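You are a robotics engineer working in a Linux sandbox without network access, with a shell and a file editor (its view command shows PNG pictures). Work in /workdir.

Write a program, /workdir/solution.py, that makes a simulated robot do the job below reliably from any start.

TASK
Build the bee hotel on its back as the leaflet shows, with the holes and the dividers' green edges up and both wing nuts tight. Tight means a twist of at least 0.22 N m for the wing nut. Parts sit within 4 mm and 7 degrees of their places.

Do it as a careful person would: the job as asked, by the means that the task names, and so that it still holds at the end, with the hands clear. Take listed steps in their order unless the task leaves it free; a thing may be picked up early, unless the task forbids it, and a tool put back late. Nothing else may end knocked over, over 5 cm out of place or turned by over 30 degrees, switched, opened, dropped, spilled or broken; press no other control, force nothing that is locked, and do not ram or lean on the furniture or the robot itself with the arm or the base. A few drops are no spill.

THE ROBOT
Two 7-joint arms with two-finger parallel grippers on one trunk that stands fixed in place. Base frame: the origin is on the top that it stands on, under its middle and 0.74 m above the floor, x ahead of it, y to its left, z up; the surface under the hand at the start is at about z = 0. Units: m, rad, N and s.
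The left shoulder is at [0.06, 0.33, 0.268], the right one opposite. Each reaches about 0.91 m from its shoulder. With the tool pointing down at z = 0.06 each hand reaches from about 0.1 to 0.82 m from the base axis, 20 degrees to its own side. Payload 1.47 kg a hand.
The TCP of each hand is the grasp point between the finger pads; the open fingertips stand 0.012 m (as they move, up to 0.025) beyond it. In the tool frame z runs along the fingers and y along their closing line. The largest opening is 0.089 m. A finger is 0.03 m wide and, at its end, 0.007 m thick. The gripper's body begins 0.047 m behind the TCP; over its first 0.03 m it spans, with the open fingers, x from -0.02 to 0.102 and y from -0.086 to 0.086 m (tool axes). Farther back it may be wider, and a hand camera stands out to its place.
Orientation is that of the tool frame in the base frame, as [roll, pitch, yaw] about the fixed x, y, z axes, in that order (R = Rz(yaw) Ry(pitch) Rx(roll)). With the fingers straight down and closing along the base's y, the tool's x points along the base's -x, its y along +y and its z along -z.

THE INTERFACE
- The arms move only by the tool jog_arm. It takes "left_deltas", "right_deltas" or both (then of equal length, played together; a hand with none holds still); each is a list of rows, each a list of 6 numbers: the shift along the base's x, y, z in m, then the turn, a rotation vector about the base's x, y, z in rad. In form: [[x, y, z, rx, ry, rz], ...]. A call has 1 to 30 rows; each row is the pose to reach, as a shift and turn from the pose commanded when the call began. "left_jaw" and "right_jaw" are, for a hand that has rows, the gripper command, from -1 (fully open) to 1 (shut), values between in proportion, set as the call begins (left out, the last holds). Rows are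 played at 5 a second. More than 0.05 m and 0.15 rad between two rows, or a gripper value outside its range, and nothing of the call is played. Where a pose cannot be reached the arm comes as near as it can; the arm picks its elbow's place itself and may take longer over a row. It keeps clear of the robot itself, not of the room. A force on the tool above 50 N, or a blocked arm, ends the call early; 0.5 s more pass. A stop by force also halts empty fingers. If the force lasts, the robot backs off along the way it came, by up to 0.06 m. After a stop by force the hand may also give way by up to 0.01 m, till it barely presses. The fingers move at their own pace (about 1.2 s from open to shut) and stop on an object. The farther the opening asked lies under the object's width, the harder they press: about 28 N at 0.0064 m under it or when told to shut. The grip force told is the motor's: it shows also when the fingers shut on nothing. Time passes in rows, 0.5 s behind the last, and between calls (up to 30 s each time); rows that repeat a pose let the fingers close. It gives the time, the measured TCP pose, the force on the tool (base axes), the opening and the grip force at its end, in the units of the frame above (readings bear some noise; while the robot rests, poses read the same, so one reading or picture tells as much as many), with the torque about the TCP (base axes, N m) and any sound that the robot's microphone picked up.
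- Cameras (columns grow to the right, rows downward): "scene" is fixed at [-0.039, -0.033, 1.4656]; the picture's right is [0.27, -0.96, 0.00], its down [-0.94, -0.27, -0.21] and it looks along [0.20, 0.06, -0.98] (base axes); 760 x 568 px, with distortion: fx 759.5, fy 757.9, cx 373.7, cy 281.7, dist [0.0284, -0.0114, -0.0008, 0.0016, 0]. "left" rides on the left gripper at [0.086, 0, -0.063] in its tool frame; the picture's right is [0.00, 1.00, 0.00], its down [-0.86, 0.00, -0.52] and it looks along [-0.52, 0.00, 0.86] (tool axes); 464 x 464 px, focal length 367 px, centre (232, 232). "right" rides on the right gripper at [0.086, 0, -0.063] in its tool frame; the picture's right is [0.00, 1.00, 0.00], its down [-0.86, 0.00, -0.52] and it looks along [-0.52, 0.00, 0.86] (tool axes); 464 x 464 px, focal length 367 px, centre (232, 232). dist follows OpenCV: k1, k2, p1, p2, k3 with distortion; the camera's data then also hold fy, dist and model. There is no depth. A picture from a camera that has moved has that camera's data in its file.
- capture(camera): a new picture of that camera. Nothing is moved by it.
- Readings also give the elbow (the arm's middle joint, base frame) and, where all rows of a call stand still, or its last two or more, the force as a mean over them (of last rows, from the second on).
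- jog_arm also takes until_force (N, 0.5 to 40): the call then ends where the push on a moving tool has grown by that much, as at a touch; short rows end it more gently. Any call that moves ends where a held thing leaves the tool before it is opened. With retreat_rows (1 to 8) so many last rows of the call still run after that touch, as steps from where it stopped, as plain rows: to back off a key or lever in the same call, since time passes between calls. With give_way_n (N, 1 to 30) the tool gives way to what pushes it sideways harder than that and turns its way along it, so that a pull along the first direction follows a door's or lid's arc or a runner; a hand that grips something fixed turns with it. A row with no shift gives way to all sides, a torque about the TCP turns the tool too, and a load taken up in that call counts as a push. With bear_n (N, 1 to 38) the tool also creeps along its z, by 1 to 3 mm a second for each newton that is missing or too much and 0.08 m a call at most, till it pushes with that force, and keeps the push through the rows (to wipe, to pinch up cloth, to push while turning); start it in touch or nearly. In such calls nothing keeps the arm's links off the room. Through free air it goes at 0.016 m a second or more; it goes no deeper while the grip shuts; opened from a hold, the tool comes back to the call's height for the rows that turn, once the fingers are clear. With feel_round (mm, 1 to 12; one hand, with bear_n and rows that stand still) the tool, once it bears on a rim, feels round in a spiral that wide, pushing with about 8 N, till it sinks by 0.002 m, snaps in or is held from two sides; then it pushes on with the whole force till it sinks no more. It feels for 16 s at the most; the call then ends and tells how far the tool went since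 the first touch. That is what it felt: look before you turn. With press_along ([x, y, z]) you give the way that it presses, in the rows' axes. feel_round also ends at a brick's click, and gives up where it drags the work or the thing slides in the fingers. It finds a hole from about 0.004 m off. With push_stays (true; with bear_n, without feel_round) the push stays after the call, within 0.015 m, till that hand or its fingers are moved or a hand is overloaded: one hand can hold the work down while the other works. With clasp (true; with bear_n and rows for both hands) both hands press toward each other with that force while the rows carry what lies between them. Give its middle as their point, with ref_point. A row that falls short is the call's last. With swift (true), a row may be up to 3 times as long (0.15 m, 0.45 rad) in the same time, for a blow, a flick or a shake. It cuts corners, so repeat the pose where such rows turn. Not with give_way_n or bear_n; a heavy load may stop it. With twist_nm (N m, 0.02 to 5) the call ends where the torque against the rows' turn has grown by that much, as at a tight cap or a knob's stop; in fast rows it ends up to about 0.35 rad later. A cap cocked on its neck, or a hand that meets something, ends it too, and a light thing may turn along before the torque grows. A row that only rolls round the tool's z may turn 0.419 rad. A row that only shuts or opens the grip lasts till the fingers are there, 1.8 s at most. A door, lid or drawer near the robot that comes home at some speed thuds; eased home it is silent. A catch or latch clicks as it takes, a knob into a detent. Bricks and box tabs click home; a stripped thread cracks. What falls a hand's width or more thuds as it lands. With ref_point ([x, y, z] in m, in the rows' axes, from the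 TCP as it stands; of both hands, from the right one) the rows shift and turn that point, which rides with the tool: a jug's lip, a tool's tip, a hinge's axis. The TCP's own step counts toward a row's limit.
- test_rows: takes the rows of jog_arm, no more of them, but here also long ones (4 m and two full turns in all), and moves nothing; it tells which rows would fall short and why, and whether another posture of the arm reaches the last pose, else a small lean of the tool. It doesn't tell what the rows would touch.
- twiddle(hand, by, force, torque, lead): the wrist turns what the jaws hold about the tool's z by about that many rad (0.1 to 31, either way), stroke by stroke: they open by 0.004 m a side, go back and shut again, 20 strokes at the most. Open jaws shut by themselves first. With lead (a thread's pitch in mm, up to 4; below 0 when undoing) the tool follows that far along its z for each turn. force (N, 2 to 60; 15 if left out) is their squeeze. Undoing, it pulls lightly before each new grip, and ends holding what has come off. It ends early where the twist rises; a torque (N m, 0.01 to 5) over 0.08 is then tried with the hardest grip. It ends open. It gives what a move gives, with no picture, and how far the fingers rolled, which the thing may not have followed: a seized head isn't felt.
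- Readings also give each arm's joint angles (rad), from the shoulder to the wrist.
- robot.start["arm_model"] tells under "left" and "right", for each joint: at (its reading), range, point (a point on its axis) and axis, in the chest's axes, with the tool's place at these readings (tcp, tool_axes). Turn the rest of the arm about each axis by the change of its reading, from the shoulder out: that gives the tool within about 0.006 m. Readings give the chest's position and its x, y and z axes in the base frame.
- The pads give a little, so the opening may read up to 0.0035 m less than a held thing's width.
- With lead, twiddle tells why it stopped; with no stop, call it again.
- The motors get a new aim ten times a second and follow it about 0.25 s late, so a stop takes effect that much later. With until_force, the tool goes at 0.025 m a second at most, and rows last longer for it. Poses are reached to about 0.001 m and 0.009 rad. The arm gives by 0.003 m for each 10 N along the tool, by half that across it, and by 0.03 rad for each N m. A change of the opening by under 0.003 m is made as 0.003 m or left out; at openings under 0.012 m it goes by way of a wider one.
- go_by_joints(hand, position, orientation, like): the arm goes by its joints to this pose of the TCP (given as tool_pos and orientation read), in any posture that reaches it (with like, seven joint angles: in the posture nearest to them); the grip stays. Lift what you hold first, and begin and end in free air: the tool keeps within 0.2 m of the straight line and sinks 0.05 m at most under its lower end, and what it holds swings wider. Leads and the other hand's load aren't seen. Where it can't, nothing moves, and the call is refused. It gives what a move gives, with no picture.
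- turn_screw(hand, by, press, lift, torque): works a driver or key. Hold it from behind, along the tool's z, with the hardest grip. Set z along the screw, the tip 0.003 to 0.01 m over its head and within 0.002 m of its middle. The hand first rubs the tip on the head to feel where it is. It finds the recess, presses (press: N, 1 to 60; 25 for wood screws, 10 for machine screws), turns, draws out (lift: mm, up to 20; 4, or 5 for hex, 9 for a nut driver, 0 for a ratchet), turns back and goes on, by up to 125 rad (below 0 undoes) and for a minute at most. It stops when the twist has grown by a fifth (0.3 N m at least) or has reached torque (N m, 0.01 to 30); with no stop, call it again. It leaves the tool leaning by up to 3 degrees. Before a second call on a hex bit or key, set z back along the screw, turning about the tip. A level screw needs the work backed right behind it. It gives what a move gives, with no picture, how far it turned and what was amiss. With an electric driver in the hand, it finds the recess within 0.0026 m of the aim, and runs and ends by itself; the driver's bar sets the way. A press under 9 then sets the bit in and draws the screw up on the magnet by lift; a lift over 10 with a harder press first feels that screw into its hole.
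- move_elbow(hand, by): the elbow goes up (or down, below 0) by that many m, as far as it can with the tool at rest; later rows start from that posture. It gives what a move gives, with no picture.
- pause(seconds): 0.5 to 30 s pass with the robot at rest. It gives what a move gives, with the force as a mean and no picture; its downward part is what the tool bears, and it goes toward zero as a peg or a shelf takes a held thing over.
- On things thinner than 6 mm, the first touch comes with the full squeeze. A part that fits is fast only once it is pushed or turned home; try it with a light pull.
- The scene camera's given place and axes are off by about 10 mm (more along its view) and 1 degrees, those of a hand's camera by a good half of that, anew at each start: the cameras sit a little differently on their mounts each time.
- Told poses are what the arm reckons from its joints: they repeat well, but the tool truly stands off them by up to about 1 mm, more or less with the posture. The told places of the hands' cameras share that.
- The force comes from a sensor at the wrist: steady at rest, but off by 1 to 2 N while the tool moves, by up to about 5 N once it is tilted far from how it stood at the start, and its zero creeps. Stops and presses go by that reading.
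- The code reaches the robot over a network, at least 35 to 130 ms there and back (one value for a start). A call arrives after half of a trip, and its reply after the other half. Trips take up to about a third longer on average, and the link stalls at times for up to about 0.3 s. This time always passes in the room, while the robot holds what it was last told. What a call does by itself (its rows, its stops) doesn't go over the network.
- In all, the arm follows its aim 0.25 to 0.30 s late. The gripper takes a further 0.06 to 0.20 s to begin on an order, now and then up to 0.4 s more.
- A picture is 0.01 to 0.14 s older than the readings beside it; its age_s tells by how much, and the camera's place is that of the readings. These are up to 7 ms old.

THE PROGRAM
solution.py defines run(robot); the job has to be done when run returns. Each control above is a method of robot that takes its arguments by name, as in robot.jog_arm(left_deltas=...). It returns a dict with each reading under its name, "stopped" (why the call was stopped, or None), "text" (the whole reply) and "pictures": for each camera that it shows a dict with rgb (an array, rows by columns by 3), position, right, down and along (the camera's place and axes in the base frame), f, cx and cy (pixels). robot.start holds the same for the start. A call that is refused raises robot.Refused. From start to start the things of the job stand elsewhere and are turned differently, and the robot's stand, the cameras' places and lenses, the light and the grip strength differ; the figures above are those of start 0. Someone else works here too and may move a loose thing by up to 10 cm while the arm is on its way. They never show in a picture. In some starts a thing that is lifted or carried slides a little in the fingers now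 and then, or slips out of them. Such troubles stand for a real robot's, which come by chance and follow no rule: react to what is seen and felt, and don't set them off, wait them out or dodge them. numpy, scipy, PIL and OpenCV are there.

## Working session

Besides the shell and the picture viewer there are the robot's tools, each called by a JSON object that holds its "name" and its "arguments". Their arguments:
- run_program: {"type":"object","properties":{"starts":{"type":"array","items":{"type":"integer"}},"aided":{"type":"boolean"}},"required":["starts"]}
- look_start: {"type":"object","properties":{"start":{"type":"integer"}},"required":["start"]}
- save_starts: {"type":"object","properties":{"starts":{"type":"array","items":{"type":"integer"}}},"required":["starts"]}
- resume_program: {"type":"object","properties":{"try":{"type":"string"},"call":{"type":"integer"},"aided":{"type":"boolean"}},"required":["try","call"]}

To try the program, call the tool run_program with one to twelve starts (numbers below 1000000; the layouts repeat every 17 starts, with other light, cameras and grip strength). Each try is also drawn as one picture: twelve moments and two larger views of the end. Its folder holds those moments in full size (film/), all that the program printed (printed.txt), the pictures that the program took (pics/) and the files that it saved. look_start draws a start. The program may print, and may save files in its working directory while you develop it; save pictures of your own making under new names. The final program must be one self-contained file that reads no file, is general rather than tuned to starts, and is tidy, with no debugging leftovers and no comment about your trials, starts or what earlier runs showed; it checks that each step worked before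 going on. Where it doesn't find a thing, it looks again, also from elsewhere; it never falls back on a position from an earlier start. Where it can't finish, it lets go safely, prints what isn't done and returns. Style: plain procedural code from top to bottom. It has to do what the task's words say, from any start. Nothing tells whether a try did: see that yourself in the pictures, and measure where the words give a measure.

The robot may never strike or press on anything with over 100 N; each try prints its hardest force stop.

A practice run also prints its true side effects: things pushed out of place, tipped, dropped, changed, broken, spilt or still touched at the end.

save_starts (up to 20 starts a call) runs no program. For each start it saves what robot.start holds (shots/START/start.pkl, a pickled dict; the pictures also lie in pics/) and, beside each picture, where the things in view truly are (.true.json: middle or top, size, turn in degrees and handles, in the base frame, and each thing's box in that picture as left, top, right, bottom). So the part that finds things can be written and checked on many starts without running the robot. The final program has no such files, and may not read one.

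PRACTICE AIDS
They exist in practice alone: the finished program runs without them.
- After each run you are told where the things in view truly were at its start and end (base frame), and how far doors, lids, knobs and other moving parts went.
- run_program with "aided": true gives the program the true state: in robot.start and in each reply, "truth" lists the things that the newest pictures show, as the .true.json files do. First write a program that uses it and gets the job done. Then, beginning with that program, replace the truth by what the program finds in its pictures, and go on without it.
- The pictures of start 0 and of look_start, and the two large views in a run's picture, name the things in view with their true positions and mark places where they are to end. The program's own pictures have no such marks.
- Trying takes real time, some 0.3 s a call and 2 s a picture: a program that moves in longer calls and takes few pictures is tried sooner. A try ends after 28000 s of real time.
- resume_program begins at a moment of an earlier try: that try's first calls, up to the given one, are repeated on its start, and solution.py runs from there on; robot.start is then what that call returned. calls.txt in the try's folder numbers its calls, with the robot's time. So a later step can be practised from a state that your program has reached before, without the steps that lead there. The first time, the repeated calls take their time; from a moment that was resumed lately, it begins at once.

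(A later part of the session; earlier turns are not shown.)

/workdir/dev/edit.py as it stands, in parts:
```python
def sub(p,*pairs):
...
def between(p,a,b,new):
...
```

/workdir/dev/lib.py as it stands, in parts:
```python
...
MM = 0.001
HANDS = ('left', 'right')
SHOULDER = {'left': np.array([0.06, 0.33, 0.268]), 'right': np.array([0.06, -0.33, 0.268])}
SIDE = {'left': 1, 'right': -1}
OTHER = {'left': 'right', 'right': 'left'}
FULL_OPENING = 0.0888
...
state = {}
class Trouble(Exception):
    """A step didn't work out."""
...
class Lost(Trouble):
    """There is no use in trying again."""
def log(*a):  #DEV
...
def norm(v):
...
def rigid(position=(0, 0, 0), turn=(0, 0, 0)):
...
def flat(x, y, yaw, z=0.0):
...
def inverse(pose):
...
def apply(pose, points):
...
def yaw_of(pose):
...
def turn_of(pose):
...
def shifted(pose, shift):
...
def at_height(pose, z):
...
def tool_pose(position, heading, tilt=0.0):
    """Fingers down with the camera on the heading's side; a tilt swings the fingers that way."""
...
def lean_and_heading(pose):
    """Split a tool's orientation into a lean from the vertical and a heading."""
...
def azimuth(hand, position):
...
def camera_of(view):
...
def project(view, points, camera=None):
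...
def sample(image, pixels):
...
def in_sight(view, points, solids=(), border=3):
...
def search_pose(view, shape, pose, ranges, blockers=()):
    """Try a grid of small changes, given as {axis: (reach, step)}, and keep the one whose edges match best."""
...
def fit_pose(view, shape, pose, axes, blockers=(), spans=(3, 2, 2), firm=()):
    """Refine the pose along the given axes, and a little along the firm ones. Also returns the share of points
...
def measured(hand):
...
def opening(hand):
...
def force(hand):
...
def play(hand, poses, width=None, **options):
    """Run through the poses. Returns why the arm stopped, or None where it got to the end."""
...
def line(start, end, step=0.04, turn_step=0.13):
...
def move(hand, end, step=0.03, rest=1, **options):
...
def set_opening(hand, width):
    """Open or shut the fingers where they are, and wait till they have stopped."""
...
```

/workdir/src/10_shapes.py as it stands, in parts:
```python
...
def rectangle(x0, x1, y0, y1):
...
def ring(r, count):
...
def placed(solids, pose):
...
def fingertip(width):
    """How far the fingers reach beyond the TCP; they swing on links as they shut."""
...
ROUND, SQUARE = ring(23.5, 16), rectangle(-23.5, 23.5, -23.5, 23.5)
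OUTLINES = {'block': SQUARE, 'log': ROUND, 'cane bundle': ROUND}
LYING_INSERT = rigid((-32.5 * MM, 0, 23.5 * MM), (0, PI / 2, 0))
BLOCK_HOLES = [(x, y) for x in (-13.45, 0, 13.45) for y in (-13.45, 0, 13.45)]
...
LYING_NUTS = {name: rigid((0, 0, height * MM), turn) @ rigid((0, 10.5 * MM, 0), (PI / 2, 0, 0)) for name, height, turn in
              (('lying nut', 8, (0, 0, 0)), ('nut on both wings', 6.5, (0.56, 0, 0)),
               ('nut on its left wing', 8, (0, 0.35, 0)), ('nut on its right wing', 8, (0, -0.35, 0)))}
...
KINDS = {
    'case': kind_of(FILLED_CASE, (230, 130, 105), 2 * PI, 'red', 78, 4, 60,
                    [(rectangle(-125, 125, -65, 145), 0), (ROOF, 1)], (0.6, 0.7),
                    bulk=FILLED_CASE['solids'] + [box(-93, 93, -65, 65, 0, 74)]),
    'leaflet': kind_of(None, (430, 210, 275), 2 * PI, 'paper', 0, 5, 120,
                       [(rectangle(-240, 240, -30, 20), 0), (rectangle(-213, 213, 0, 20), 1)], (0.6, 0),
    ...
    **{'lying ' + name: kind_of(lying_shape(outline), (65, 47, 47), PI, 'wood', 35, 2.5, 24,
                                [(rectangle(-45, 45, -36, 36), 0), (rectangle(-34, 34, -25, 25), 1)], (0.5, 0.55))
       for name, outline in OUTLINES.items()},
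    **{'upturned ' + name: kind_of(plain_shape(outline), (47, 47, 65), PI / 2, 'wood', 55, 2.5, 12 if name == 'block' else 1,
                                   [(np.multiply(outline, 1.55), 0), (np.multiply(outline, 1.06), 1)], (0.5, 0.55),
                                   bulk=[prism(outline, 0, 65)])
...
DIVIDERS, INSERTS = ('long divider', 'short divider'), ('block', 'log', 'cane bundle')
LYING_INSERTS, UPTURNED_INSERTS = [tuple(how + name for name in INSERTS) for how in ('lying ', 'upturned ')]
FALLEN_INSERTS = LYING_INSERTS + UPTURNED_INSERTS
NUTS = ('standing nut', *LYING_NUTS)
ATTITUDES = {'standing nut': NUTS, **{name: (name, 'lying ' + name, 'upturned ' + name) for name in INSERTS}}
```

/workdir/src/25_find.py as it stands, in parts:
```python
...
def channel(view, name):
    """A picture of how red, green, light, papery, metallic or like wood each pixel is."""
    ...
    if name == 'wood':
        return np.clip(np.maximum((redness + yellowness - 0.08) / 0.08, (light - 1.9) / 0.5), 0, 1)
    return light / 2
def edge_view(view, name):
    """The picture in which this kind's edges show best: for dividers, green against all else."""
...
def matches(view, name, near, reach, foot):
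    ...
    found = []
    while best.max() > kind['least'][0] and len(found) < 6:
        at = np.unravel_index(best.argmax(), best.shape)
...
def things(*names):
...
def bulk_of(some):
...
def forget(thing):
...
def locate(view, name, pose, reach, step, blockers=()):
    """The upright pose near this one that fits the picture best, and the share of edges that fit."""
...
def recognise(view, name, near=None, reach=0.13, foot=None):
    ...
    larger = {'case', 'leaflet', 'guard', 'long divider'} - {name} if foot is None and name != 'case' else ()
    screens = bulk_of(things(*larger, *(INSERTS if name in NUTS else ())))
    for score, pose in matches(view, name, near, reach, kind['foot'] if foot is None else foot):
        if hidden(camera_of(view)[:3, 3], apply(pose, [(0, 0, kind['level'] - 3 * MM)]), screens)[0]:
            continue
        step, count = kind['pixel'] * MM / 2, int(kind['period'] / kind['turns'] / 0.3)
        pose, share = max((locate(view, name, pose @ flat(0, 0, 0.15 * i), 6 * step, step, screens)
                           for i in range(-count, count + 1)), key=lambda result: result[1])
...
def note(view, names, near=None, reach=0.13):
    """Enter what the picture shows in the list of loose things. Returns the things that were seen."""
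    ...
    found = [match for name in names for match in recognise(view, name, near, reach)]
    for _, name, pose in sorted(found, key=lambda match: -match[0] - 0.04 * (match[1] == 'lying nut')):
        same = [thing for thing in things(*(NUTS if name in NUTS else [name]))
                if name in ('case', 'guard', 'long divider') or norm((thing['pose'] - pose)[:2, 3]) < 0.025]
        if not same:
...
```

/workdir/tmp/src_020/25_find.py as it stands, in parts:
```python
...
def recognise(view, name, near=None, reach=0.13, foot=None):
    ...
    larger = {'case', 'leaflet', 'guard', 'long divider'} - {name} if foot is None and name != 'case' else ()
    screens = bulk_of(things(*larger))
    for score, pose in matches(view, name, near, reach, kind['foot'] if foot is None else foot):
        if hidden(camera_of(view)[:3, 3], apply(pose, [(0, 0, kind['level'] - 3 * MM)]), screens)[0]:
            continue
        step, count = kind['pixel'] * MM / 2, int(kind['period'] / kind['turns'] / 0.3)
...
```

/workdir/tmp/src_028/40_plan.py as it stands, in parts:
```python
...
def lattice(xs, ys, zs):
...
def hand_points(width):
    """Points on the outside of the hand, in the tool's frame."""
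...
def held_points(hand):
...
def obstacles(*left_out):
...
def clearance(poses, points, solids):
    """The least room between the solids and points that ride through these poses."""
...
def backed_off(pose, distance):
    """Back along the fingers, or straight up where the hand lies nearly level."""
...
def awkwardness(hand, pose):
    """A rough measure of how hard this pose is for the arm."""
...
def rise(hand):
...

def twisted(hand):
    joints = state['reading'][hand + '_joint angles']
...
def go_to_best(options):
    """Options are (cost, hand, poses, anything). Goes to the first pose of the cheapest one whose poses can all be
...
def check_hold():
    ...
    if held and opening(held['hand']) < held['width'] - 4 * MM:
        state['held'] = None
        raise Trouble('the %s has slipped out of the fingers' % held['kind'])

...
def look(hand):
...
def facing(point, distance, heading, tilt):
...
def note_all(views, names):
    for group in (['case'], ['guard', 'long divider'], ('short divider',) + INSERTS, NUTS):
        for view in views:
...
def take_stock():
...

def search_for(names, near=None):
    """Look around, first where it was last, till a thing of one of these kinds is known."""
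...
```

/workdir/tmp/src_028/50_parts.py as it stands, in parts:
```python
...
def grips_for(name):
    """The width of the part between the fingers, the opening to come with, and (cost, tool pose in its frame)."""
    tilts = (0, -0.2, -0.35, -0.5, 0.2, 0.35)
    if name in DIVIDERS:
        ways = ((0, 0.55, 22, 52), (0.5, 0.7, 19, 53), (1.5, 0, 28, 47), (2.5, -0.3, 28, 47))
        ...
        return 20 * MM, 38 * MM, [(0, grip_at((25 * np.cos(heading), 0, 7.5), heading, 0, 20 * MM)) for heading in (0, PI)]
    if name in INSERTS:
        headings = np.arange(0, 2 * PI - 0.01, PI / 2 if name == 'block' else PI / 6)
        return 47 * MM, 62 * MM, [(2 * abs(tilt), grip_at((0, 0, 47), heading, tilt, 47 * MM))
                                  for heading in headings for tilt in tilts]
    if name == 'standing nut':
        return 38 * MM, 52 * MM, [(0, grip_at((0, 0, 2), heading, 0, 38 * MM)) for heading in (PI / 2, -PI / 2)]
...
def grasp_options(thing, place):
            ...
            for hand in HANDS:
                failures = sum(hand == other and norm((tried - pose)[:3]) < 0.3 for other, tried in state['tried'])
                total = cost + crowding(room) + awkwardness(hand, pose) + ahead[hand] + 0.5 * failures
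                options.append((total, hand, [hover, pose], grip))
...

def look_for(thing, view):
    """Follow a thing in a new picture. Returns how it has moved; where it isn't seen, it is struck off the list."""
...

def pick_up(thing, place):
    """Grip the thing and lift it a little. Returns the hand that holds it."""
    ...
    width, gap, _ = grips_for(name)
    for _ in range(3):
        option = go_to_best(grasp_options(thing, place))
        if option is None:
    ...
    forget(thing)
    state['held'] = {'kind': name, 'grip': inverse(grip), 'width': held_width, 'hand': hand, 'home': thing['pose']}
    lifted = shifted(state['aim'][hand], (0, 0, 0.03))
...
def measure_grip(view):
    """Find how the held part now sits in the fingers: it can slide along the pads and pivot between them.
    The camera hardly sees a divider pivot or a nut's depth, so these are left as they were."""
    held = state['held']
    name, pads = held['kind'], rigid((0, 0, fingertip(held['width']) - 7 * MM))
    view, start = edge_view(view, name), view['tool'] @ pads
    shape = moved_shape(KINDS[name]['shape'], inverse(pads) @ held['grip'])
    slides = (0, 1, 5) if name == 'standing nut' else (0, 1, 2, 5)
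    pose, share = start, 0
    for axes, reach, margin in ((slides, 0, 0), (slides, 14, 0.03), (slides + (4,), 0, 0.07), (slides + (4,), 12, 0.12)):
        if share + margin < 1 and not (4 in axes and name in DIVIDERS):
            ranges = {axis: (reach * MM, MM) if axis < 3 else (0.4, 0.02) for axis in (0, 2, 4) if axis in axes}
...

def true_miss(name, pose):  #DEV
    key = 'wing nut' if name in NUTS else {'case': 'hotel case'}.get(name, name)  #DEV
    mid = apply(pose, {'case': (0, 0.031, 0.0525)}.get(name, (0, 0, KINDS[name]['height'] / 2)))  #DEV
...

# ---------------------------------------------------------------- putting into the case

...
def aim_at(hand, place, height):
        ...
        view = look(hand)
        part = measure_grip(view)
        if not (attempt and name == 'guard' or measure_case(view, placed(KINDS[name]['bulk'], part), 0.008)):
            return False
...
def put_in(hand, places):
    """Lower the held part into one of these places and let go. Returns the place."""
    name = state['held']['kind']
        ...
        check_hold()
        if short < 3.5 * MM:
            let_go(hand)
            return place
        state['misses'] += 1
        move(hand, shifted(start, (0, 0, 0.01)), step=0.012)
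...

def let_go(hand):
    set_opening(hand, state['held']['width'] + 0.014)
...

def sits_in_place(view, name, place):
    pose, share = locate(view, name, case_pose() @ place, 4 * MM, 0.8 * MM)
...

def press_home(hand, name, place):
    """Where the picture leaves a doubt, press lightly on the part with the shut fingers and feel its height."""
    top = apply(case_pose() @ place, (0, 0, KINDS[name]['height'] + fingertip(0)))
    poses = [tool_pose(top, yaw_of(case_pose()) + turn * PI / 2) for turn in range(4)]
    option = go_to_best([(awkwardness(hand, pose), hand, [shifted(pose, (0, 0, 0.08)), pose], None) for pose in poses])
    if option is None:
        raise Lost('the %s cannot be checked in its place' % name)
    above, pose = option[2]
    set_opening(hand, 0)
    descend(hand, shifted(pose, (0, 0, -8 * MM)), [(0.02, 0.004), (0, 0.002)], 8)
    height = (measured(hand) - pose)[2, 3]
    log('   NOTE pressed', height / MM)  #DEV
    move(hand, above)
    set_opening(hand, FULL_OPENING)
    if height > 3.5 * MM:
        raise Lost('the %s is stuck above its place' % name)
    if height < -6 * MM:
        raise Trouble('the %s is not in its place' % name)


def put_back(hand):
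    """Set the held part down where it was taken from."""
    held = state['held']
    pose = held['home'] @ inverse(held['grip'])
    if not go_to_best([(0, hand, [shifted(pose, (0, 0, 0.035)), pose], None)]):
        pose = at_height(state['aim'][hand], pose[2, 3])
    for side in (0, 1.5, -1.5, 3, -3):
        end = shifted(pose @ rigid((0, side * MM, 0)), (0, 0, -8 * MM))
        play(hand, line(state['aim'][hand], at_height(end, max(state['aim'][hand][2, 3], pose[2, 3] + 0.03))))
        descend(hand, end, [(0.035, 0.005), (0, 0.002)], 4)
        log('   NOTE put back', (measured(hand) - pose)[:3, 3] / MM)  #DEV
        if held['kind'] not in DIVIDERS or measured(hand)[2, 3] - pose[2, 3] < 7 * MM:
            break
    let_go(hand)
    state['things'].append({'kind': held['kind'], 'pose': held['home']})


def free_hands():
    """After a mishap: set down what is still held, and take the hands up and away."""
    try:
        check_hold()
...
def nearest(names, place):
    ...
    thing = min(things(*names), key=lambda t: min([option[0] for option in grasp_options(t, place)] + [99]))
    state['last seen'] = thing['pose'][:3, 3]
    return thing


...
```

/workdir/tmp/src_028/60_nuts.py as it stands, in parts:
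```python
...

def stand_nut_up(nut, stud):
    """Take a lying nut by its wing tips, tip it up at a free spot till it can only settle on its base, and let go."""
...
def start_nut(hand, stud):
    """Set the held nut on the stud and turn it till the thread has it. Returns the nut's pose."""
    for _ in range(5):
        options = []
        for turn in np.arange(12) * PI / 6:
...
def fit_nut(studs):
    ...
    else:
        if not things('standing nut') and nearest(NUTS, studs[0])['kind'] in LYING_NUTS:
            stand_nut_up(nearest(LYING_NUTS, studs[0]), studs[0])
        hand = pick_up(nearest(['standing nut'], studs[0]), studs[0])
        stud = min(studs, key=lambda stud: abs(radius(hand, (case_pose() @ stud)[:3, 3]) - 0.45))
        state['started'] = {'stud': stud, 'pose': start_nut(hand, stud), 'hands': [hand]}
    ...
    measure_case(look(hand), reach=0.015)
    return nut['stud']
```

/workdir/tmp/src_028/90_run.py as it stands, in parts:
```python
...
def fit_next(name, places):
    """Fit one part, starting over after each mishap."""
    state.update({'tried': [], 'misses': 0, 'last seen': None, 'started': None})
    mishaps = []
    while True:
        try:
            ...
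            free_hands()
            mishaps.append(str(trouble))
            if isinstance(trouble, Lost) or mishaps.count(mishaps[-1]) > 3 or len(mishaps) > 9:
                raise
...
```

View /workdir/tmp/a.png

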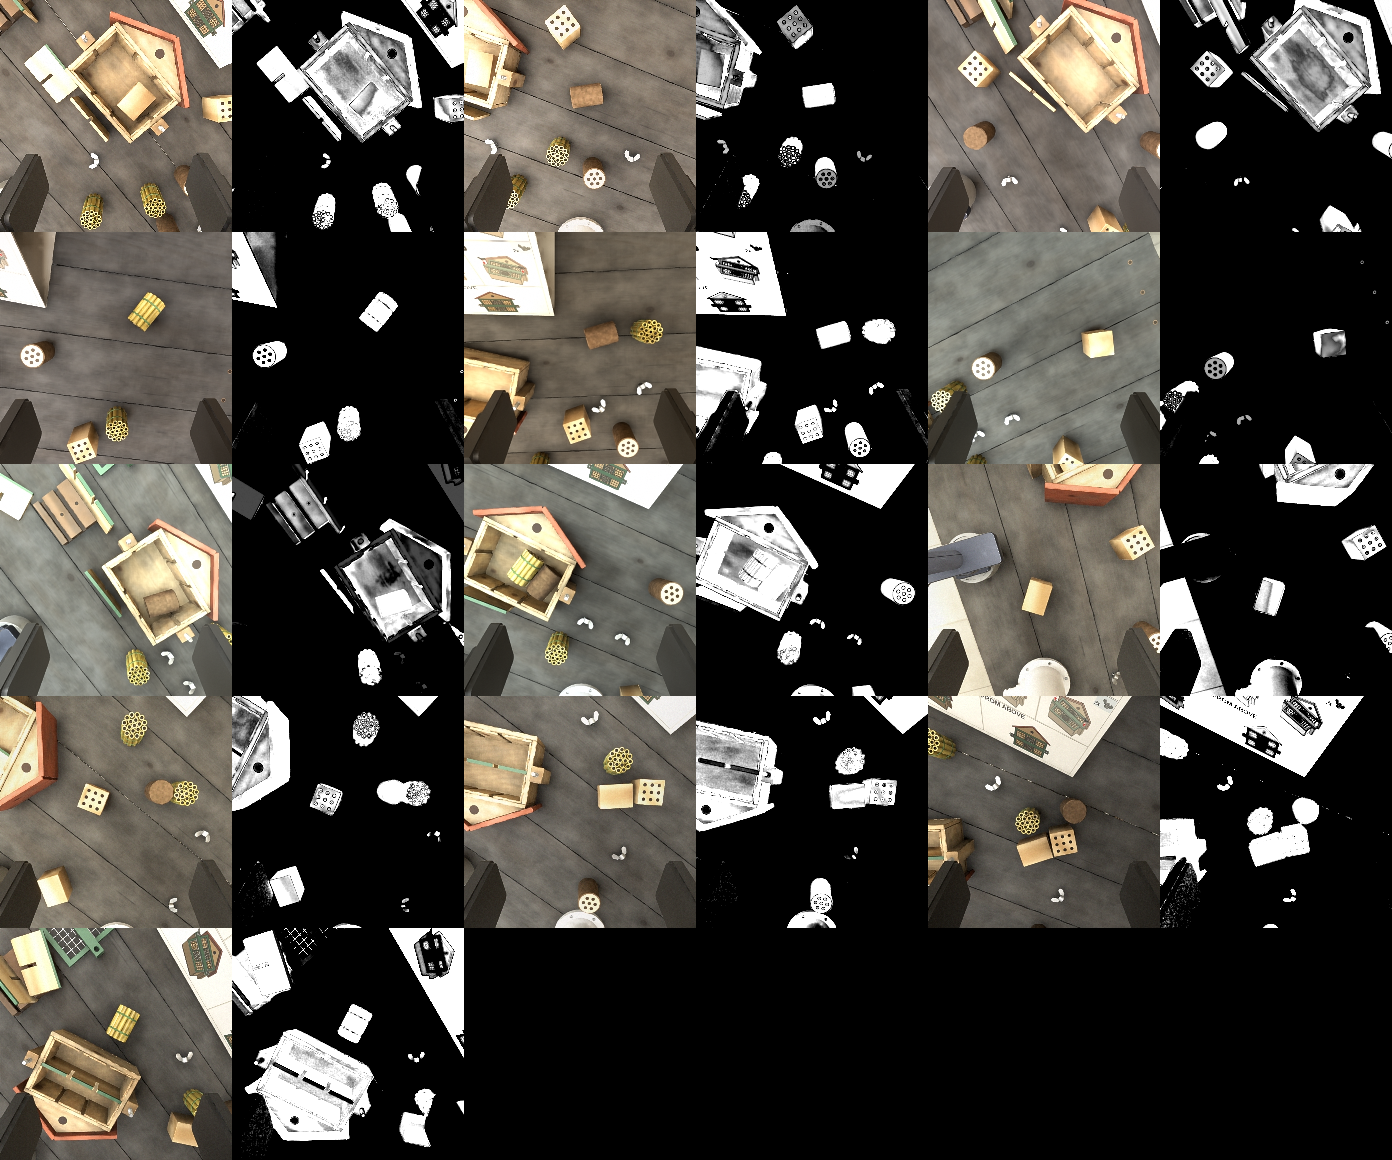

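```bash
cd /workdir/dev && cat > e.py <<'EOF'
from edit import *
sub('src/10_shapes.py',("(rectangle(-34, 34, -25, 25), 1)], (0.5, 0.55))","(rectangle(-34, 34, -25, 25), 1)], (0.55, 0.58))"),
("(np.multiply(outline, 1.06), 1)], (0.5, 0.55),","(np.multiply(outline, 1.06), 1)], (0.55, 0.58),"),
('''OUTLINES = {'block': SQUARE, 'log': ROUND, 'cane bundle': ROUND}
''','''OUTLINES = {'block': SQUARE, 'log': ROUND, 'cane bundle': ROUND}
'''),
('''ATTITUDES = {''','''FAMILIES = (NUTS, INSERTS + FALLEN_INSERTS)
RESTS = {**LYING_NUTS, **{name: LYING_INSERT for name in LYING_INSERTS},
         **{name: rigid((0, 0, 65 * MM), (PI, 0, 0)) for name in UPTURNED_INSERTS}}
ATTITUDES = {'''),
("ATTITUDES = {'standing nut': NUTS, **{name: (name, 'lying ' + name, 'upturned ' + name) for name in INSERTS}}",
 "ATTITUDES = {'standing nut': NUTS, 'guard': ('guard',), **{name: (name,) for name in DIVIDERS},\n             **{name: (name, 'lying ' + name, 'upturned ' + name) for name in INSERTS}}"))
sub('src/25_find.py',("(redness + yellowness - 0.08) / 0.08, (light - 1.9) / 0.5)","(redness + yellowness - 0.06) / 0.07, (light - 1.6) / 0.5)"),
("len(found) < 6:","len(found) < 14:"),
('''    screens = bulk_of(things(*larger, *(INSERTS if name in NUTS else ())))
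''','''    screens = bulk_of(things(*larger))
    if name in NUTS + FALLEN_INSERTS:
        screens += state['rack'] + bulk_of(things('short divider', *INSERTS, *(FALLEN_INSERTS if name in NUTS else ())))
'''),
('''        step, count = kind''','''        if name in DIVIDERS and state['rack'] and clearance([pose], np.zeros((1, 3)), state['rack']) > 0:
            pose = at_height(pose, 0)
        step, count = kind'''),
("6 * step, step, screens)","8 * step, step, screens)"),
('''    for _, name, pose in sorted(found, key=lambda match: -match[0] - 0.04 * (match[1] == 'lying nut')):
        same = [thing for thing in things(*(NUTS if name in NUTS else [name]))
''','''    for _, name, pose in sorted(found, key=lambda match: -match[0] - 0.04 * (match[1] == 'lying nut') - (match[1] in INSERTS)):
        same = [thing for thing in things(*next((family for family in FAMILIES if name in family), [name]))
'''))
sub('src/40_plan.py',("('short divider',) + INSERTS, NUTS):","('short divider',) + INSERTS, FALLEN_INSERTS, NUTS):"),
('''        state['held'] = None
        raise Trouble('the %s has slipped''','''        state.update({'held': None, 'last seen': measured(held['hand'])[:3, 3]})
        raise Trouble('the %s has slipped'''))
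between('src/40_plan.py','def search_for',None,'''def search_for(names, wanted):
    """Look for things of these kinds: where one was seen last till enough are known, and elsewhere till one is."""
    near, rounds = state['last seen'], []
    first = min(HANDS, key=lambda hand: abs(state['aim'][hand][1, 3] if near is None else near[1] - SHOULDER[hand][1]))
    if near is not None:
        spot = (near[0], near[1], 0.04)
        rounds = [(wanted, first, [facing(spot, 0.36, azimuth(first, spot) + turn, tilt)
                                   for turn, tilt in ((0, 0.3), (1.5, 0.1), (-1.5, 0.1))])]
    rounds += [(1, hand, survey_poses(hand, places)) for places in (FIRST_LOOKS, MORE_LOOKS) for hand in (first, OTHER[first])]
    for enough, hand, poses in rounds:
        for pose in poses:
            if len(things(*names)) < enough:
                note_all(list(views_from(hand, [pose])), names + (INSERTS if names[0] in INSERTS else ()))
    state['last seen'] = None
    if not things(*names):
        raise Lost('no %s is to be seen' % names[0])


''')
sub('src/50_parts.py',('''    if name in INSERTS:
        headings = np.arange(0, 2 * PI - 0.01, PI / 2 if name == 'block' else PI / 6)
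        return 47 * MM, 62 * MM, [(2 * abs(tilt), grip_at((0, 0, 47), heading, tilt, 47 * MM))
                                  for heading in headings for tilt in tilts]
''','''    if name in INSERTS + UPTURNED_INSERTS:
        headings = np.arange(0, 2 * PI - 0.01, PI / 2 if 'block' in name else PI / 6)
        tilts = (0, -0.2, -0.35, -0.5, 0.2, 0.35) if name in INSERTS else (0, -0.2, -0.35, 0.2)
        return 47 * MM, 62 * MM, [(cost + 2 * abs(tilt), grip_at((0, 0, z), heading, tilt, 47 * MM))
                                  for heading in headings for tilt in tilts for cost, z in ((0, 40), (2, 47))]
    if name in LYING_INSERTS:
        return 47 * MM, 62 * MM, [(cost + 2 * heading, grip_at((0, 0, 8 + 15 * abs(tilt)), heading, tilt, 47 * MM))
                                  for heading in (0, PI) for cost, tilt in ((0, -0.15), (0.3, -0.3), (0.3, 0), (2, 0.2))]
'''),('''    tilts = (0, -0.2, -0.35, -0.5, 0.2, 0.35)
    if name in DIVIDERS:''','''    if name in DIVIDERS:'''))
between('src/50_parts.py','def look_for','def pick_up','''def find_holes(thing, view):
    """Turn a lying insert's pose so that its holes are toward x, going by the end that is in view."""
    side = apply(inverse(thing['pose']), camera_of(view)[:3, 3])[0]
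    face = apply(thing['pose'], lattice([32.5 * np.sign(side)], np.arange(-14, 15), np.arange(12, 36)))
    if abs(side) > 0.065 and in_sight(view, face, obstacles(thing)).all():
        dark, light = np.percentile(sample(channel(view, 'light'), project(view, face)[None]), (8, 85))
        log('   holes?', side, dark, light, dark / light)  #DEV
        thing['holes found'] = True
        if (dark < 0.6 * light) != (side > 0):
            thing['pose'] = thing['pose'] @ flat(0, 0, PI)


def look_for(thing, view):
    """Follow a thing in a new picture. Returns how it has moved; where it isn't seen, it is struck off the list."""
    name, before = thing['kind'], thing['pose']
    names = INSERTS if name in INSERTS else next(names for names in ATTITUDES.values() if name in names)
    if not any(thing is seen for seen in note(view, names, before[:3, 3])):
        thing['pose'], share = locate(view, name, before, 5 * MM, MM)
        log('   NOTE not recognised, share there', share)  #DEV
        if share < max(0.5, KINDS[name]['least'][1] - 0.2):
            forget(thing)
            raise Trouble('the %s is not where it was' % name)
    if thing['kind'] != name:
        raise Trouble('the %s does not stand as it did' % name)
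    if name in LYING_INSERTS and 'holes found' not in thing:
        find_holes(thing, view)
    return inverse(before) @ thing['pose']


''')
sub('src/50_parts.py',('''    for _ in range(3):
        option = go_to_best(grasp_options(thing, place))''','''    state['last seen'] = thing['pose'][:3, 3]
    for _ in range(4):
        option = go_to_best(grasp_options(thing, place))'''),
('''            break
    state['tried']''','''            break
    else:
        raise Trouble('the %s does not keep its place' % name)
    state['tried']'''),
(", 'hand': hand, 'home': thing['pose']}",", 'hand': hand}"),
('''    """Find how the held part now sits in the fingers: it can slide along the pads and pivot between them.
    The camera hardly sees a divider pivot or a nut's depth, so these are left as they were."""''','''    """Find how the held part now sits in the fingers: it can slide along the pads and pivot between them.
    The camera hardly sees a nut's depth, so that is left as it was."""'''),
('''    view, start = edge_view(view, name), view['tool'] @ pads
''','''    start = view['tool'] @ pads
'''),
("if share + margin < 1 and not (4 in axes and name in DIVIDERS):","if share + margin < 1:"),
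("(slides, 14, 0.03), (slides + (4,), 0, 0.07), (slides + (4,), 12, 0.12)","(slides, 22, 0.03), (slides + (4,), 0, 0.07), (slides + (4,), 12, 0.12)"),
('''def true_miss(''','''def check_divider_grip(view):
    """A held divider is seen edge-on, where a slide and a pivot look alike. Either shifts its near end in the
    picture; then it has to be gripped anew."""
    held = state['held']
    name, start = held['kind'], view['tool'] @ held['grip']
    view, shape = edge_view(view, name), KINDS[name]['shape']
    along = shape['points'][:, 0] * np.sign(held['grip'][0, 0])
    near = along > along.max() - 0.04
    end = dict(shape, points=shape['points'][near], tangents=shape['tangents'][near])
    pose, _ = fit_pose(view, end, start, (1, 5), spans=(4, 3))
    pose, share = fit_pose(view, end, search_pose(view, end, pose, {0: (0.014, 0.5 * MM)}), (0, 1, 5))
    shift = (inverse(start) @ pose)[0, 3]
    log('   in hand', share, np.round((inverse(start) @ pose)[:3, 3] / MM, 1), np.degrees(turn_of(inverse(start) @ pose)).round(1), 'width', view['width'], true_miss(name, pose))  #DEV
    if abs(shift) > (1.4 + 0.3 * len(state['mishaps'])) * MM or share < 0.45:
        raise Trouble('the %s has slid in the fingers' % name)
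    held['grip'] = inverse(view['tool']) @ pose
    return pose


def true_miss('''),
("key = 'wing nut' if name in NUTS else","key = 'wing nut' if name in NUTS else name.split()[-1] if name in FALLEN_INSERTS else"),
("        part = measure_grip(view)\n","        part = check_divider_grip(view) if name in DIVIDERS else measure_grip(view)\n"),
('''    """Lower the held part into one of these places and let go. Returns the place."""''','''    """Lower the held part into one of these places and let go. Returns the place and whether it went all the way.
    A divider that sticks in its grooves is let go as well, since pulling it out would lift the case."""'''),
('''        if short < 3.5 * MM:
            let_go(hand)
            return place
''','''        if short < (48 if name in DIVIDERS else 3.5) * MM:
            let_go(hand)
            return place, short < 2.5 * MM
'''))
between('src/50_parts.py','def press_home',None,'''def press_home(hand, name, place):
    """Where there is a doubt, press lightly on the part with the shut fingers and feel its height."""
    tops = apply(case_pose() @ place, [(x, 0, KINDS[name]['height'] + fingertip(0))
                                       for x in ((0,) if name in INSERTS else (0.045, -0.045))])
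    options = []
    for turn in np.arange(4) * PI / 2:
        poses = [tool_pose(top, yaw_of(case_pose()) + turn) for top in tops]
        options.append((awkwardness(hand, poses[0]), hand, [shifted(poses[0], (0, 0, 0.08))] + poses, None))
    option = go_to_best(options)
    if option is None:
        raise Lost('the %s cannot be checked in its place' % name)
    set_opening(hand, 0)
    heights = []
    for pose in 3 * option[2][1:]:
        move(hand, at_height(pose, state['aim'][hand][2, 3]))
        descend(hand, shifted(pose, (0, 0, -8 * MM)), [(0.065, 0.01), (0, 0.002)], 8)
        heights.append((measured(hand) - pose)[2, 3])
        log('   NOTE pressed', heights[-1] / MM)  #DEV
        move(hand, shifted(pose, (0, 0, 0.06)))
        if len(heights) >= len(tops) and max(heights[-len(tops):]) < 3.5 * MM:
            break
    else:
        raise Lost('the %s is stuck above its place' % name)
    set_opening(hand, FULL_OPENING)
    if heights[-1] < -6 * MM:
        raise Trouble('the %s is not in its place' % name)


def fit_part(name, places):
    """Fetch a part of this kind, put it in one of the places and see that it sits there."""
    hand = fetch(name, places)
    place, home = put_in(hand, places)
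    view = look(hand)
    measure_case(view, placed(KINDS[name]['bulk'], case_pose() @ place))
    if not (sits_in_place(view, name, place) and home):
        press_home(hand, name, place)
    return place


''')
# move let_go before, new section for the table work
s=open('/workdir/src/50_parts.py').read()
i=s.index('def let_go'); j=s.index('def sits_in_place'); let_go=s[i:j]; s=s[:i]+s[j:]
k=s.index('# ---------------------------------------------------------------- putting into the case')
open('/workdir/src/55_case.py','w').write(s[k:]); open('/workdir/src/50_parts.py','w').write(s[:k])
open('/workdir/src/52_table.py','w').write('''# ---------------------------------------------------------------- setting down and standing up

'''+let_go+'''def table_spots(hand):
    return [np.array([x, y * SIDE[hand], 0]) for x in np.arange(0.18, 0.57, 0.06) for y in np.arange(-0.14, 0.53, 0.06)]


def set_down(hand):
    """Stand the held part on a free spot of the table, the way up it was, and let go."""
    held, options, solids = state['held'], [], obstacles()
    points = np.vstack([hand_points(held['width'] + 0.03), held_points(hand)])
    heading = lean_and_heading(inverse(held['grip']))[1]
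    for spot in table_spots(hand):
        for turn in (0, 0.8, -0.8, 1.6, -1.6):
            home = rigid(spot, (0, 0, azimuth(hand, spot) + turn - heading))
            pose = home @ inverse(held['grip'])
            room = clearance([pose, shifted(pose, (0, 0, 0.03))], points, solids)
            if room > 5 * MM:
                cost = crowding(room - 0.015) + awkwardness(hand, pose) + 2 * norm((pose - state['aim'][hand])[:2, 3])
                options.append((cost, hand, [shifted(pose, (0, 0, 0.07)), pose], home))
    option = go_to_best(options)
    if option is None:
        raise Trouble('there is no free spot for the %s' % held['kind'])
    descend(hand, shifted(option[2][1], (0, 0, -8 * MM)), [(0.05, 0.005), (0, 0.002)], 4)
    log('   NOTE set down', option[3][:2, 3], (measured(hand) - option[2][1])[:3, 3] / MM, force(hand))  #DEV
    check_hold()
    let_go(hand)
    state['things'].append({'kind': held['kind'], 'pose': option[3]})


def free_hands():
    """After a mishap: set down what is still held, and take the hands up and away."""
    try:
        check_hold()
        if state['held']:
            set_down(state['held']['hand'])
    except Trouble as trouble:
        print('Mishap:', trouble)
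    if state['held']:
        hand = state['held']['hand']
        descend(hand, at_height(state['aim'][hand], 0.02), [(0, 0.003)], 4)
        let_go(hand)
    for hand in HANDS:
        if state['aim'][hand][2, 3] < 0.2:
            set_opening(hand, max(opening(hand), 0.006) + 0.014)
            move(hand, backed_off(state['aim'][hand], 0.05), step=0.015)
            rise(hand)


def tipping_options(hand, tilt, points):
    """Free spots at which the hand can tilt this far and set the held points on the table.
    It points across the arm there, where the wrist has room to bend."""
    options, solids = [], obstacles()
    outside = np.vstack([hand_points(0.07), held_points(hand)])
    for spot in table_spots(hand):
        for cost, turn in ((0, -1.4), (0.3, -1.9), (0.6, 1.4)):
            heading = azimuth(hand, spot) + SIDE[hand] * turn
            pose = tool_pose((0, 0, 0), heading, tilt)
            cloud = apply(pose, points)
            pose = shifted(pose, spot - (*cloud[:, :2].mean(0), cloud[:, 2].min()))
            stations = [tool_pose(spot + (0, 0, 0.2), heading), shifted(pose, (0, 0, 0.08)), pose]
            cost += 3 * norm(spot - (0.45, 0.4 * SIDE[hand], 0)) + awkwardness(hand, pose) + awkwardness(hand, stations[0])
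            if cost < 4:
                room = clearance([p for a, b in zip(stations, stations[1:]) for p in line(a, b)], outside, solids)
                if room > 5 * MM:
                    options.append((cost + crowding(room - 0.03), hand, stations, rigid(spot, (0, 0, heading))))
    return options


def tip_up(thing, name, place):
    """Take a fallen part, tip it till it can only settle with the side toward the camera up, and let go."""
    hand = pick_up(thing, place)
    in_hand = state['held']['grip'] @ RESTS[thing['kind']]
    upright = np.arctan2(in_hand[0, 2], -in_hand[2, 2]) % (2 * PI)
    if name in NUTS:
        tilt, corners = min(1.3, upright - 0.37), [(x, y, 0) for x, y in ring(8, 24)]
    else:
        tilt, corners = min(1.3, upright), [(x, y, z) for x, y in OUTLINES[name] for z in (0, 65)]
    option = go_to_best(tipping_options(hand, tilt, apply(in_hand, np.array(corners) * MM)))
    if option is None:
        raise Trouble('there is no free spot to tip the %s up' % thing['kind'])
    above, over, pose = option[2]
    log('tip at', tilt, option[3][:2, 3], option[0], state['reading'][hand + '_joint angles'])  #DEV
    margin = 0.008 if name in NUTS else 0.03
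    stopped = play(hand, line(above, over) + line(over, shifted(pose, (0, 0, margin)), 0.015))
    log('   tilted', state['reading'][hand + '_joint angles'], state['reading'][hand + '_elbow'])  #DEV
    check_hold()
    if stopped:
        raise Trouble('the hand cannot tip the %s up' % thing['kind'])
    descend(hand, shifted(pose, (0, 0, -margin / 8)), [(0, MM)], 3)
    log('   set down', (measured(hand) - pose)[:3, 3] / MM, force(hand))  #DEV
    set_opening(hand, state['held']['width'] + 0.023)
    state['held'] = None
    state['things'].append({'kind': 'lying ' + name if thing['kind'] in UPTURNED_INSERTS else name,
                            'pose': option[3] @ flat(0, 0, PI / 2 if name in NUTS else 0)})
    play(hand, line(state['aim'][hand], over, 0.02) + line(over, above))


def easiest(some, place):
    return min(some, key=lambda thing: min([option[0] for option in grasp_options(thing, place)] + [99]))


def fetch(name, places):
    """Pick up a part of this kind, standing one up first where none stands. Returns the hand that holds it."""
    search_for(ATTITUDES[name], len(places))
    for _ in range(4):
        if things(name):
            return pick_up(easiest(things(name), places[0]), places[0])
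        tip_up(easiest(things(*ATTITUDES[name]), places[0]), name, places[0])
    raise Trouble('the %s does not come to stand' % name)


''')
between('src/60_nuts.py','def stand_nut_up','def twist','')
sub('src/60_nuts.py',('''        if not things('standing nut') and nearest(NUTS, studs[0])['kind'] in LYING_NUTS:
            stand_nut_up(nearest(LYING_NUTS, studs[0]), studs[0])
        hand = pick_up(nearest(['standing nut'], studs[0]), studs[0])
''','''        hand = fetch('standing nut', studs)
'''),("    for _ in range(5):\n        options = []","    for _ in range(4):\n        options = []"),
("    return nut['stud']\n","    return nut['stud']\n\n\n"))
sub('src/90_run.py',("""'started': None})
    mishaps = []
""","""'started': None, 'mishaps': []})
"""),('''            mishaps.append(str(trouble))
            if isinstance(trouble, Lost) or mishaps.count(mishaps[-1]) > 3 or len(mishaps) > 9:''','''            state['mishaps'].append(str(trouble))
            if isinstance(trouble, Lost) or state['mishaps'].count(str(trouble)) > 5 or len(state['mishaps']) > 12:'''))
EOF
python3 e.py && python3 build.py --lib && cat > spill.py <<'EOF'
def lay_over(name):
    """practice: tip an upright insert on its side, and maybe once more"""
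    RESTS[name]=np.eye(4)
    places=dict(STEPS)[name]; thing=easiest(things(name),places[0])
    hand=pick_up(thing,places[0]); pts=apply(state['held']['grip'],np.array([(x,y,z) for x,y in OUTLINES[name] for z in (0,65)])*MM)
    option=go_to_best(tipping_options(hand,1.3,pts)); above,over,pose=option[2]
    log('lay at',option[3][:2,3],option[0])
    play(hand,line(above,over)+line(over,shifted(pose,(0,0,0.03)),0.015)); descend(hand,shifted(pose,(0,0,-0.004)),[(0,MM)],3)
    set_opening(hand,0.07); state['held']=None
    play(hand,line(state['aim'][hand],over,0.02)+line(over,above))
    t={'kind':'lying '+name,'pose':option[3]@flat(0,0,PI),'holes found':True}; state['things'].append(t)
    return t
def run(robot):
    begin(robot); take_stock(); rng=np.random.default_rng(int(robot.start['left_tool_pos'][0]*1e4))
    for name in INSERTS:
      try:
        state.update({'tried': [], 'misses': 0, 'last seen': None,'mishaps':[]}); places=dict(STEPS)[name]
        t=lay_over(name)
        if rng.random()<0.6:
            t['pose']=t['pose']@flat(0,0,PI); tip_up(t,name,places[0]); t=state['things'][-1]; log('   NOTE upturned')
        forget(t); state['last seen']=t['pose'][:3,3]; checkpoint()
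        for _ in range(8):
            try:
                search_for(ATTITUDES[name],2)
                fallen=things(*ATTITUDES[name][1:]); log('NOTE fallen',[(t['kind'],t['pose'][:2,3].round(3)) for t in fallen])
                if not fallen: break
                tip_up(fallen[0],name,places[0])
            except Trouble as e:
                log('TROUBLE',e); free_hands()
        t=state['things'][-1]; hand=pick_up(t,places[0]); set_down(hand)
      except Exception as e:
        print(name,traceback.format_exc()[-400:]); free_hands()
EOF
cd .. && python3 dev/build.py dev/spill.py
```

```text
(no output)
```

{"name": "run_program", "arguments": {"starts": [0,3,5,7], "aided": true}}

```text
start 0: the program ran to its end; ended at 455 s after 241 calls; force stops 0; side effects: none; picture: runs/029_start0/film.png
truly, at the start (base frame, m): hotel case middle [0.408, 0.051, 0.053], turned -87.0 degrees; long divider middle [0.318, 0.35, 0.039], turned -90.0 degrees; short divider middle [0.242, 0.35, 0.039], turned -90.0 degrees; short divider middle [0.28, 0.35, 0.039], turned -90.0 degrees; drilled block middle [0.203, 0.121, 0.033], turned 138.0 degrees; drilled block middle [0.512, -0.115, 0.033], turned -31.0 degrees; drilled log middle [0.254, -0.283, 0.033], turned -4.0 degrees; drilled log middle [0.364, -0.208, 0.033], turned -82.0 degrees; cane bundle middle [0.272, -0.195, 0.033], turned 85.0 degrees; cane bundle middle [0.147, -0.131, 0.033], turned -136.0 degrees; mesh guard middle [0.45, 0.432, 0.01], turned 97.0 degrees; wing nut middle [0.217, -0.047, 0.008], turned -136.0 degrees; wing nut middle [0.312, -0.359, 0.008], turned 93.0 degrees
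truly, at the end (base frame, m): hotel case middle [0.408, 0.051, 0.053], turned -87.0 degrees; long divider middle [0.318, 0.35, 0.039], turned -90.0 degrees; short divider middle [0.242, 0.35, 0.039], turned -90.0 degrees; short divider middle [0.28, 0.35, 0.039], turned -90.0 degrees; drilled block middle [0.479, -0.4, 0.033], turned -10.0 degrees; drilled block middle [0.512, -0.115, 0.033], turned -31.0 degrees; drilled log middle [0.254, -0.283, 0.033], turned -4.0 degrees; drilled log middle [0.48, -0.52, 0.033], turned 110.0 degrees; cane bundle middle [0.359, -0.461, 0.033], turned -173.0 degrees; cane bundle middle [0.147, -0.131, 0.033], turned -136.0 degrees; mesh guard middle [0.45, 0.432, 0.01], turned 97.0 degrees; wing nut middle [0.217, -0.047, 0.008], turned -136.0 degrees; wing nut middle [0.312, -0.359, 0.008], turned 93.0 degrees

start 3: the program ran to its end; ended at 366 s after 203 calls; force stops 0; side effects: none; picture: runs/029_start3/film.png
truly, at the start (base frame, m): hotel case middle [0.4, 0.068, 0.053], turned -82.0 degrees; long divider middle [0.318, 0.35, 0.039], turned -90.0 degrees; short divider middle [0.242, 0.35, 0.039], turned -90.0 degrees; short divider middle [0.28, 0.35, 0.039], turned -90.0 degrees; drilled block middle [0.236, 0.206, 0.033], turned 67.0 degrees; drilled block middle [0.135, -0.197, 0.033], turned 11.0 degrees; drilled log middle [0.238, 0.017, 0.033], turned 19.0 degrees; drilled log middle [0.477, -0.185, 0.033], turned -131.0 degrees; cane bundle middle [0.274, -0.23, 0.033], turned -175.0 degrees; cane bundle middle [0.544, -0.325, 0.033], turned -70.0 degrees; mesh guard middle [0.434, 0.517, 0.01], turned 94.0 degrees; wing nut middle [0.382, -0.34, 0.008], turned -129.0 degrees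; wing nut middle [0.166, 0.109, 0.008], turned 109.0 degrees; leaflet middle [0.655, 0.2, 0.133], turned -88.0 degrees
truly, at the end (base frame, m): hotel case middle [0.4, 0.068, 0.053], turned -82.0 degrees; long divider middle [0.318, 0.35, 0.039], turned -90.0 degrees; short divider middle [0.242, 0.35, 0.039], turned -90.0 degrees; short divider middle [0.28, 0.35, 0.039], turned -90.0 degrees; drilled block middle [0.48, -0.401, 0.033], turned 126.0 degrees; drilled block middle [0.135, -0.197, 0.033], turned 11.0 degrees; drilled log middle [0.238, 0.017, 0.033], turned 19.0 degrees; drilled log middle [0.431, -0.522, 0.023], turned -37.0 degrees; cane bundle middle [0.337, -0.46, 0.024], turned 81.0 degrees; cane bundle middle [0.544, -0.325, 0.033], turned -70.0 degrees; mesh guard middle [0.434, 0.517, 0.01], turned 94.0 degrees; wing nut middle [0.382, -0.34, 0.008], turned -129.0 degrees; wing nut middle [0.166, 0.109, 0.008], turned 109.0 degrees
log g('   NOTE upturned')
                                      ~~~~~~^^^^^^^^^^^^^^^^^^
  File "solution.py", line 1408, in tip_up
    hand = pick_up(thing, place)
  File "solution.py", line 1243, in pick_up
    change = look_for(thing, look(hand))
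  File "solution.py", line 1222, in look_for
    raise Trouble('the %s is not where it was' % name)
<run_path>.Trouble: the lying log is not where it was

cane bundle TE upturned')
                                      ~~~~~~^^^^^^^^^^^^^^^^^^
  File "solution.py", line 1408, in tip_up
    hand = pick_up(thing, place)
  File "solution.py", line 1243, in pick_up
    change = look_for(thing, look(hand))
  File "solution.py", line 1222, in look_for
    raise Trouble('the %s is not where it was' % name)
<run_path>.Trouble: the lying cane bundle is not where it was

start 5: the program ran to its end; ended at 661 s after 407 calls; force stops 0; side effects: none; picture: runs/029_start5/film.png
truly, at the start (base frame, m): hotel case middle [0.278, 0.126, 0.053], turned -171.0 degrees; long divider middle [0.318, 0.35, 0.039], turned -90.0 degrees; short divider middle [0.242, 0.35, 0.039], turned -90.0 degrees; short divider middle [0.28, 0.35, 0.039], turned -90.0 degrees; drilled block middle [0.317, -0.059, 0.033], turned -163.0 degrees; drilled block middle [0.123, -0.099, 0.033], turned 147.0 degrees; drilled log middle [0.49, 0.11, 0.033], turned 173.0 degrees; drilled log middle [0.316, -0.265, 0.033], turned -174.0 degrees; cane bundle middle [0.437, -0.186, 0.033], turned 48.0 degrees; cane bundle middle [0.469, -0.033, 0.033], turned 85.0 degrees; mesh guard middle [0.56, 0.465, 0.01], turned -148.0 degrees; wing nut middle [0.405, -0.3, 0.008], turned -80.0 degrees; wing nut middle [0.233, -0.361, 0.008], turned 43.0 degrees; leaflet middle [0.671, 0.108, 0.133], turned -92.0 degrees
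truly, at the end (base frame, m): hotel case middle [0.278, 0.126, 0.053], turned -171.0 degrees; long divider middle [0.318, 0.35, 0.039], turned -90.0 degrees; short divider middle [0.242, 0.35, 0.039], turned -90.0 degrees; short divider middle [0.28, 0.35, 0.039], turned -90.0 degrees; drilled block middle [0.317, -0.059, 0.033], turned -163.0 degrees; drilled block middle [0.48, -0.4, 0.033], turned -100.0 degrees; drilled log middle [0.49, 0.11, 0.033], turned 173.0 degrees; drilled log middle [0.477, -0.529, 0.033], turned 55.0 degrees; cane bundle middle [0.481, -0.521, 0.088], turned 146.0 degrees; cane bundle middle [0.469, -0.033, 0.033], turned 85.0 degrees; mesh guard middle [0.56, 0.465, 0.01], turned -148.0 degrees; wing nut middle [0.405, -0.3, 0.008], turned -80.0 degrees; wing nut middle [0.233, -0.361, 0.008], turned 43.0 degrees

start 7: the program ran to its end; ended at 483 s after 256 calls; force stops 0; side effects: none; picture: runs/029_start7/film.png
truly, at the start (base frame, m): hotel case middle [0.241, 0.043, 0.053], turned 115.0 degrees; long divider middle [0.318, 0.3, 0.039], turned -90.0 degrees; short divider middle [0.242, 0.3, 0.039], turned -90.0 degrees; short divider middle [0.28, 0.3, 0.039], turned -90.0 degrees; drilled block middle [0.321, -0.368, 0.033], turned -144.0 degrees; drilled block middle [0.411, -0.213, 0.033], turned 118.0 degrees; drilled log middle [0.585, -0.311, 0.033], turned 98.0 degrees; cane bundle middle [0.427, -0.139, 0.033], turned 0.0 degrees; cane bundle middle [0.498, 0.082, 0.033], turned 102.0 degrees; mesh guard middle [0.441, 0.354, 0.01], turned -88.0 degrees; wing nut middle [0.467, -0.044, 0.008], turned 151.0 degrees; wing nut middle [0.279, -0.277, 0.008], turned 167.0 degrees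; leaflet middle [0.655, 0.01, 0.133], turned -93.0 degrees
truly, at the end (base frame, m): hotel case middle [0.241, 0.043, 0.053], turned 115.0 degrees; long divider middle [0.318, 0.3, 0.039], turned -90.0 degrees; short divider middle [0.242, 0.3, 0.039], turned -90.0 degrees; short divider middle [0.28, 0.3, 0.039], turned -90.0 degrees; drilled block middle [0.48, -0.4, 0.033], turned 80.0 degrees; drilled block middle [0.411, -0.213, 0.033], turned 118.0 degrees; drilled log middle [0.168, -0.27, 0.033], turned -2.0 degrees; drilled log middle [0.481, -0.519, 0.033], turned -70.0 degrees; cane bundle middle [0.427, -0.139, 0.033], turned 0.0 degrees; cane bundle middle [0.359, -0.46, 0.033], turned -173.0 degrees; mesh guard middle [0.441, 0.354, 0.01], turned -88.0 degrees; wing nut middle [0.467, -0.044, 0.008], turned 151.0 degrees; wing nut middle [0.279, -0.277, 0.008], turned 167.0 degrees
```

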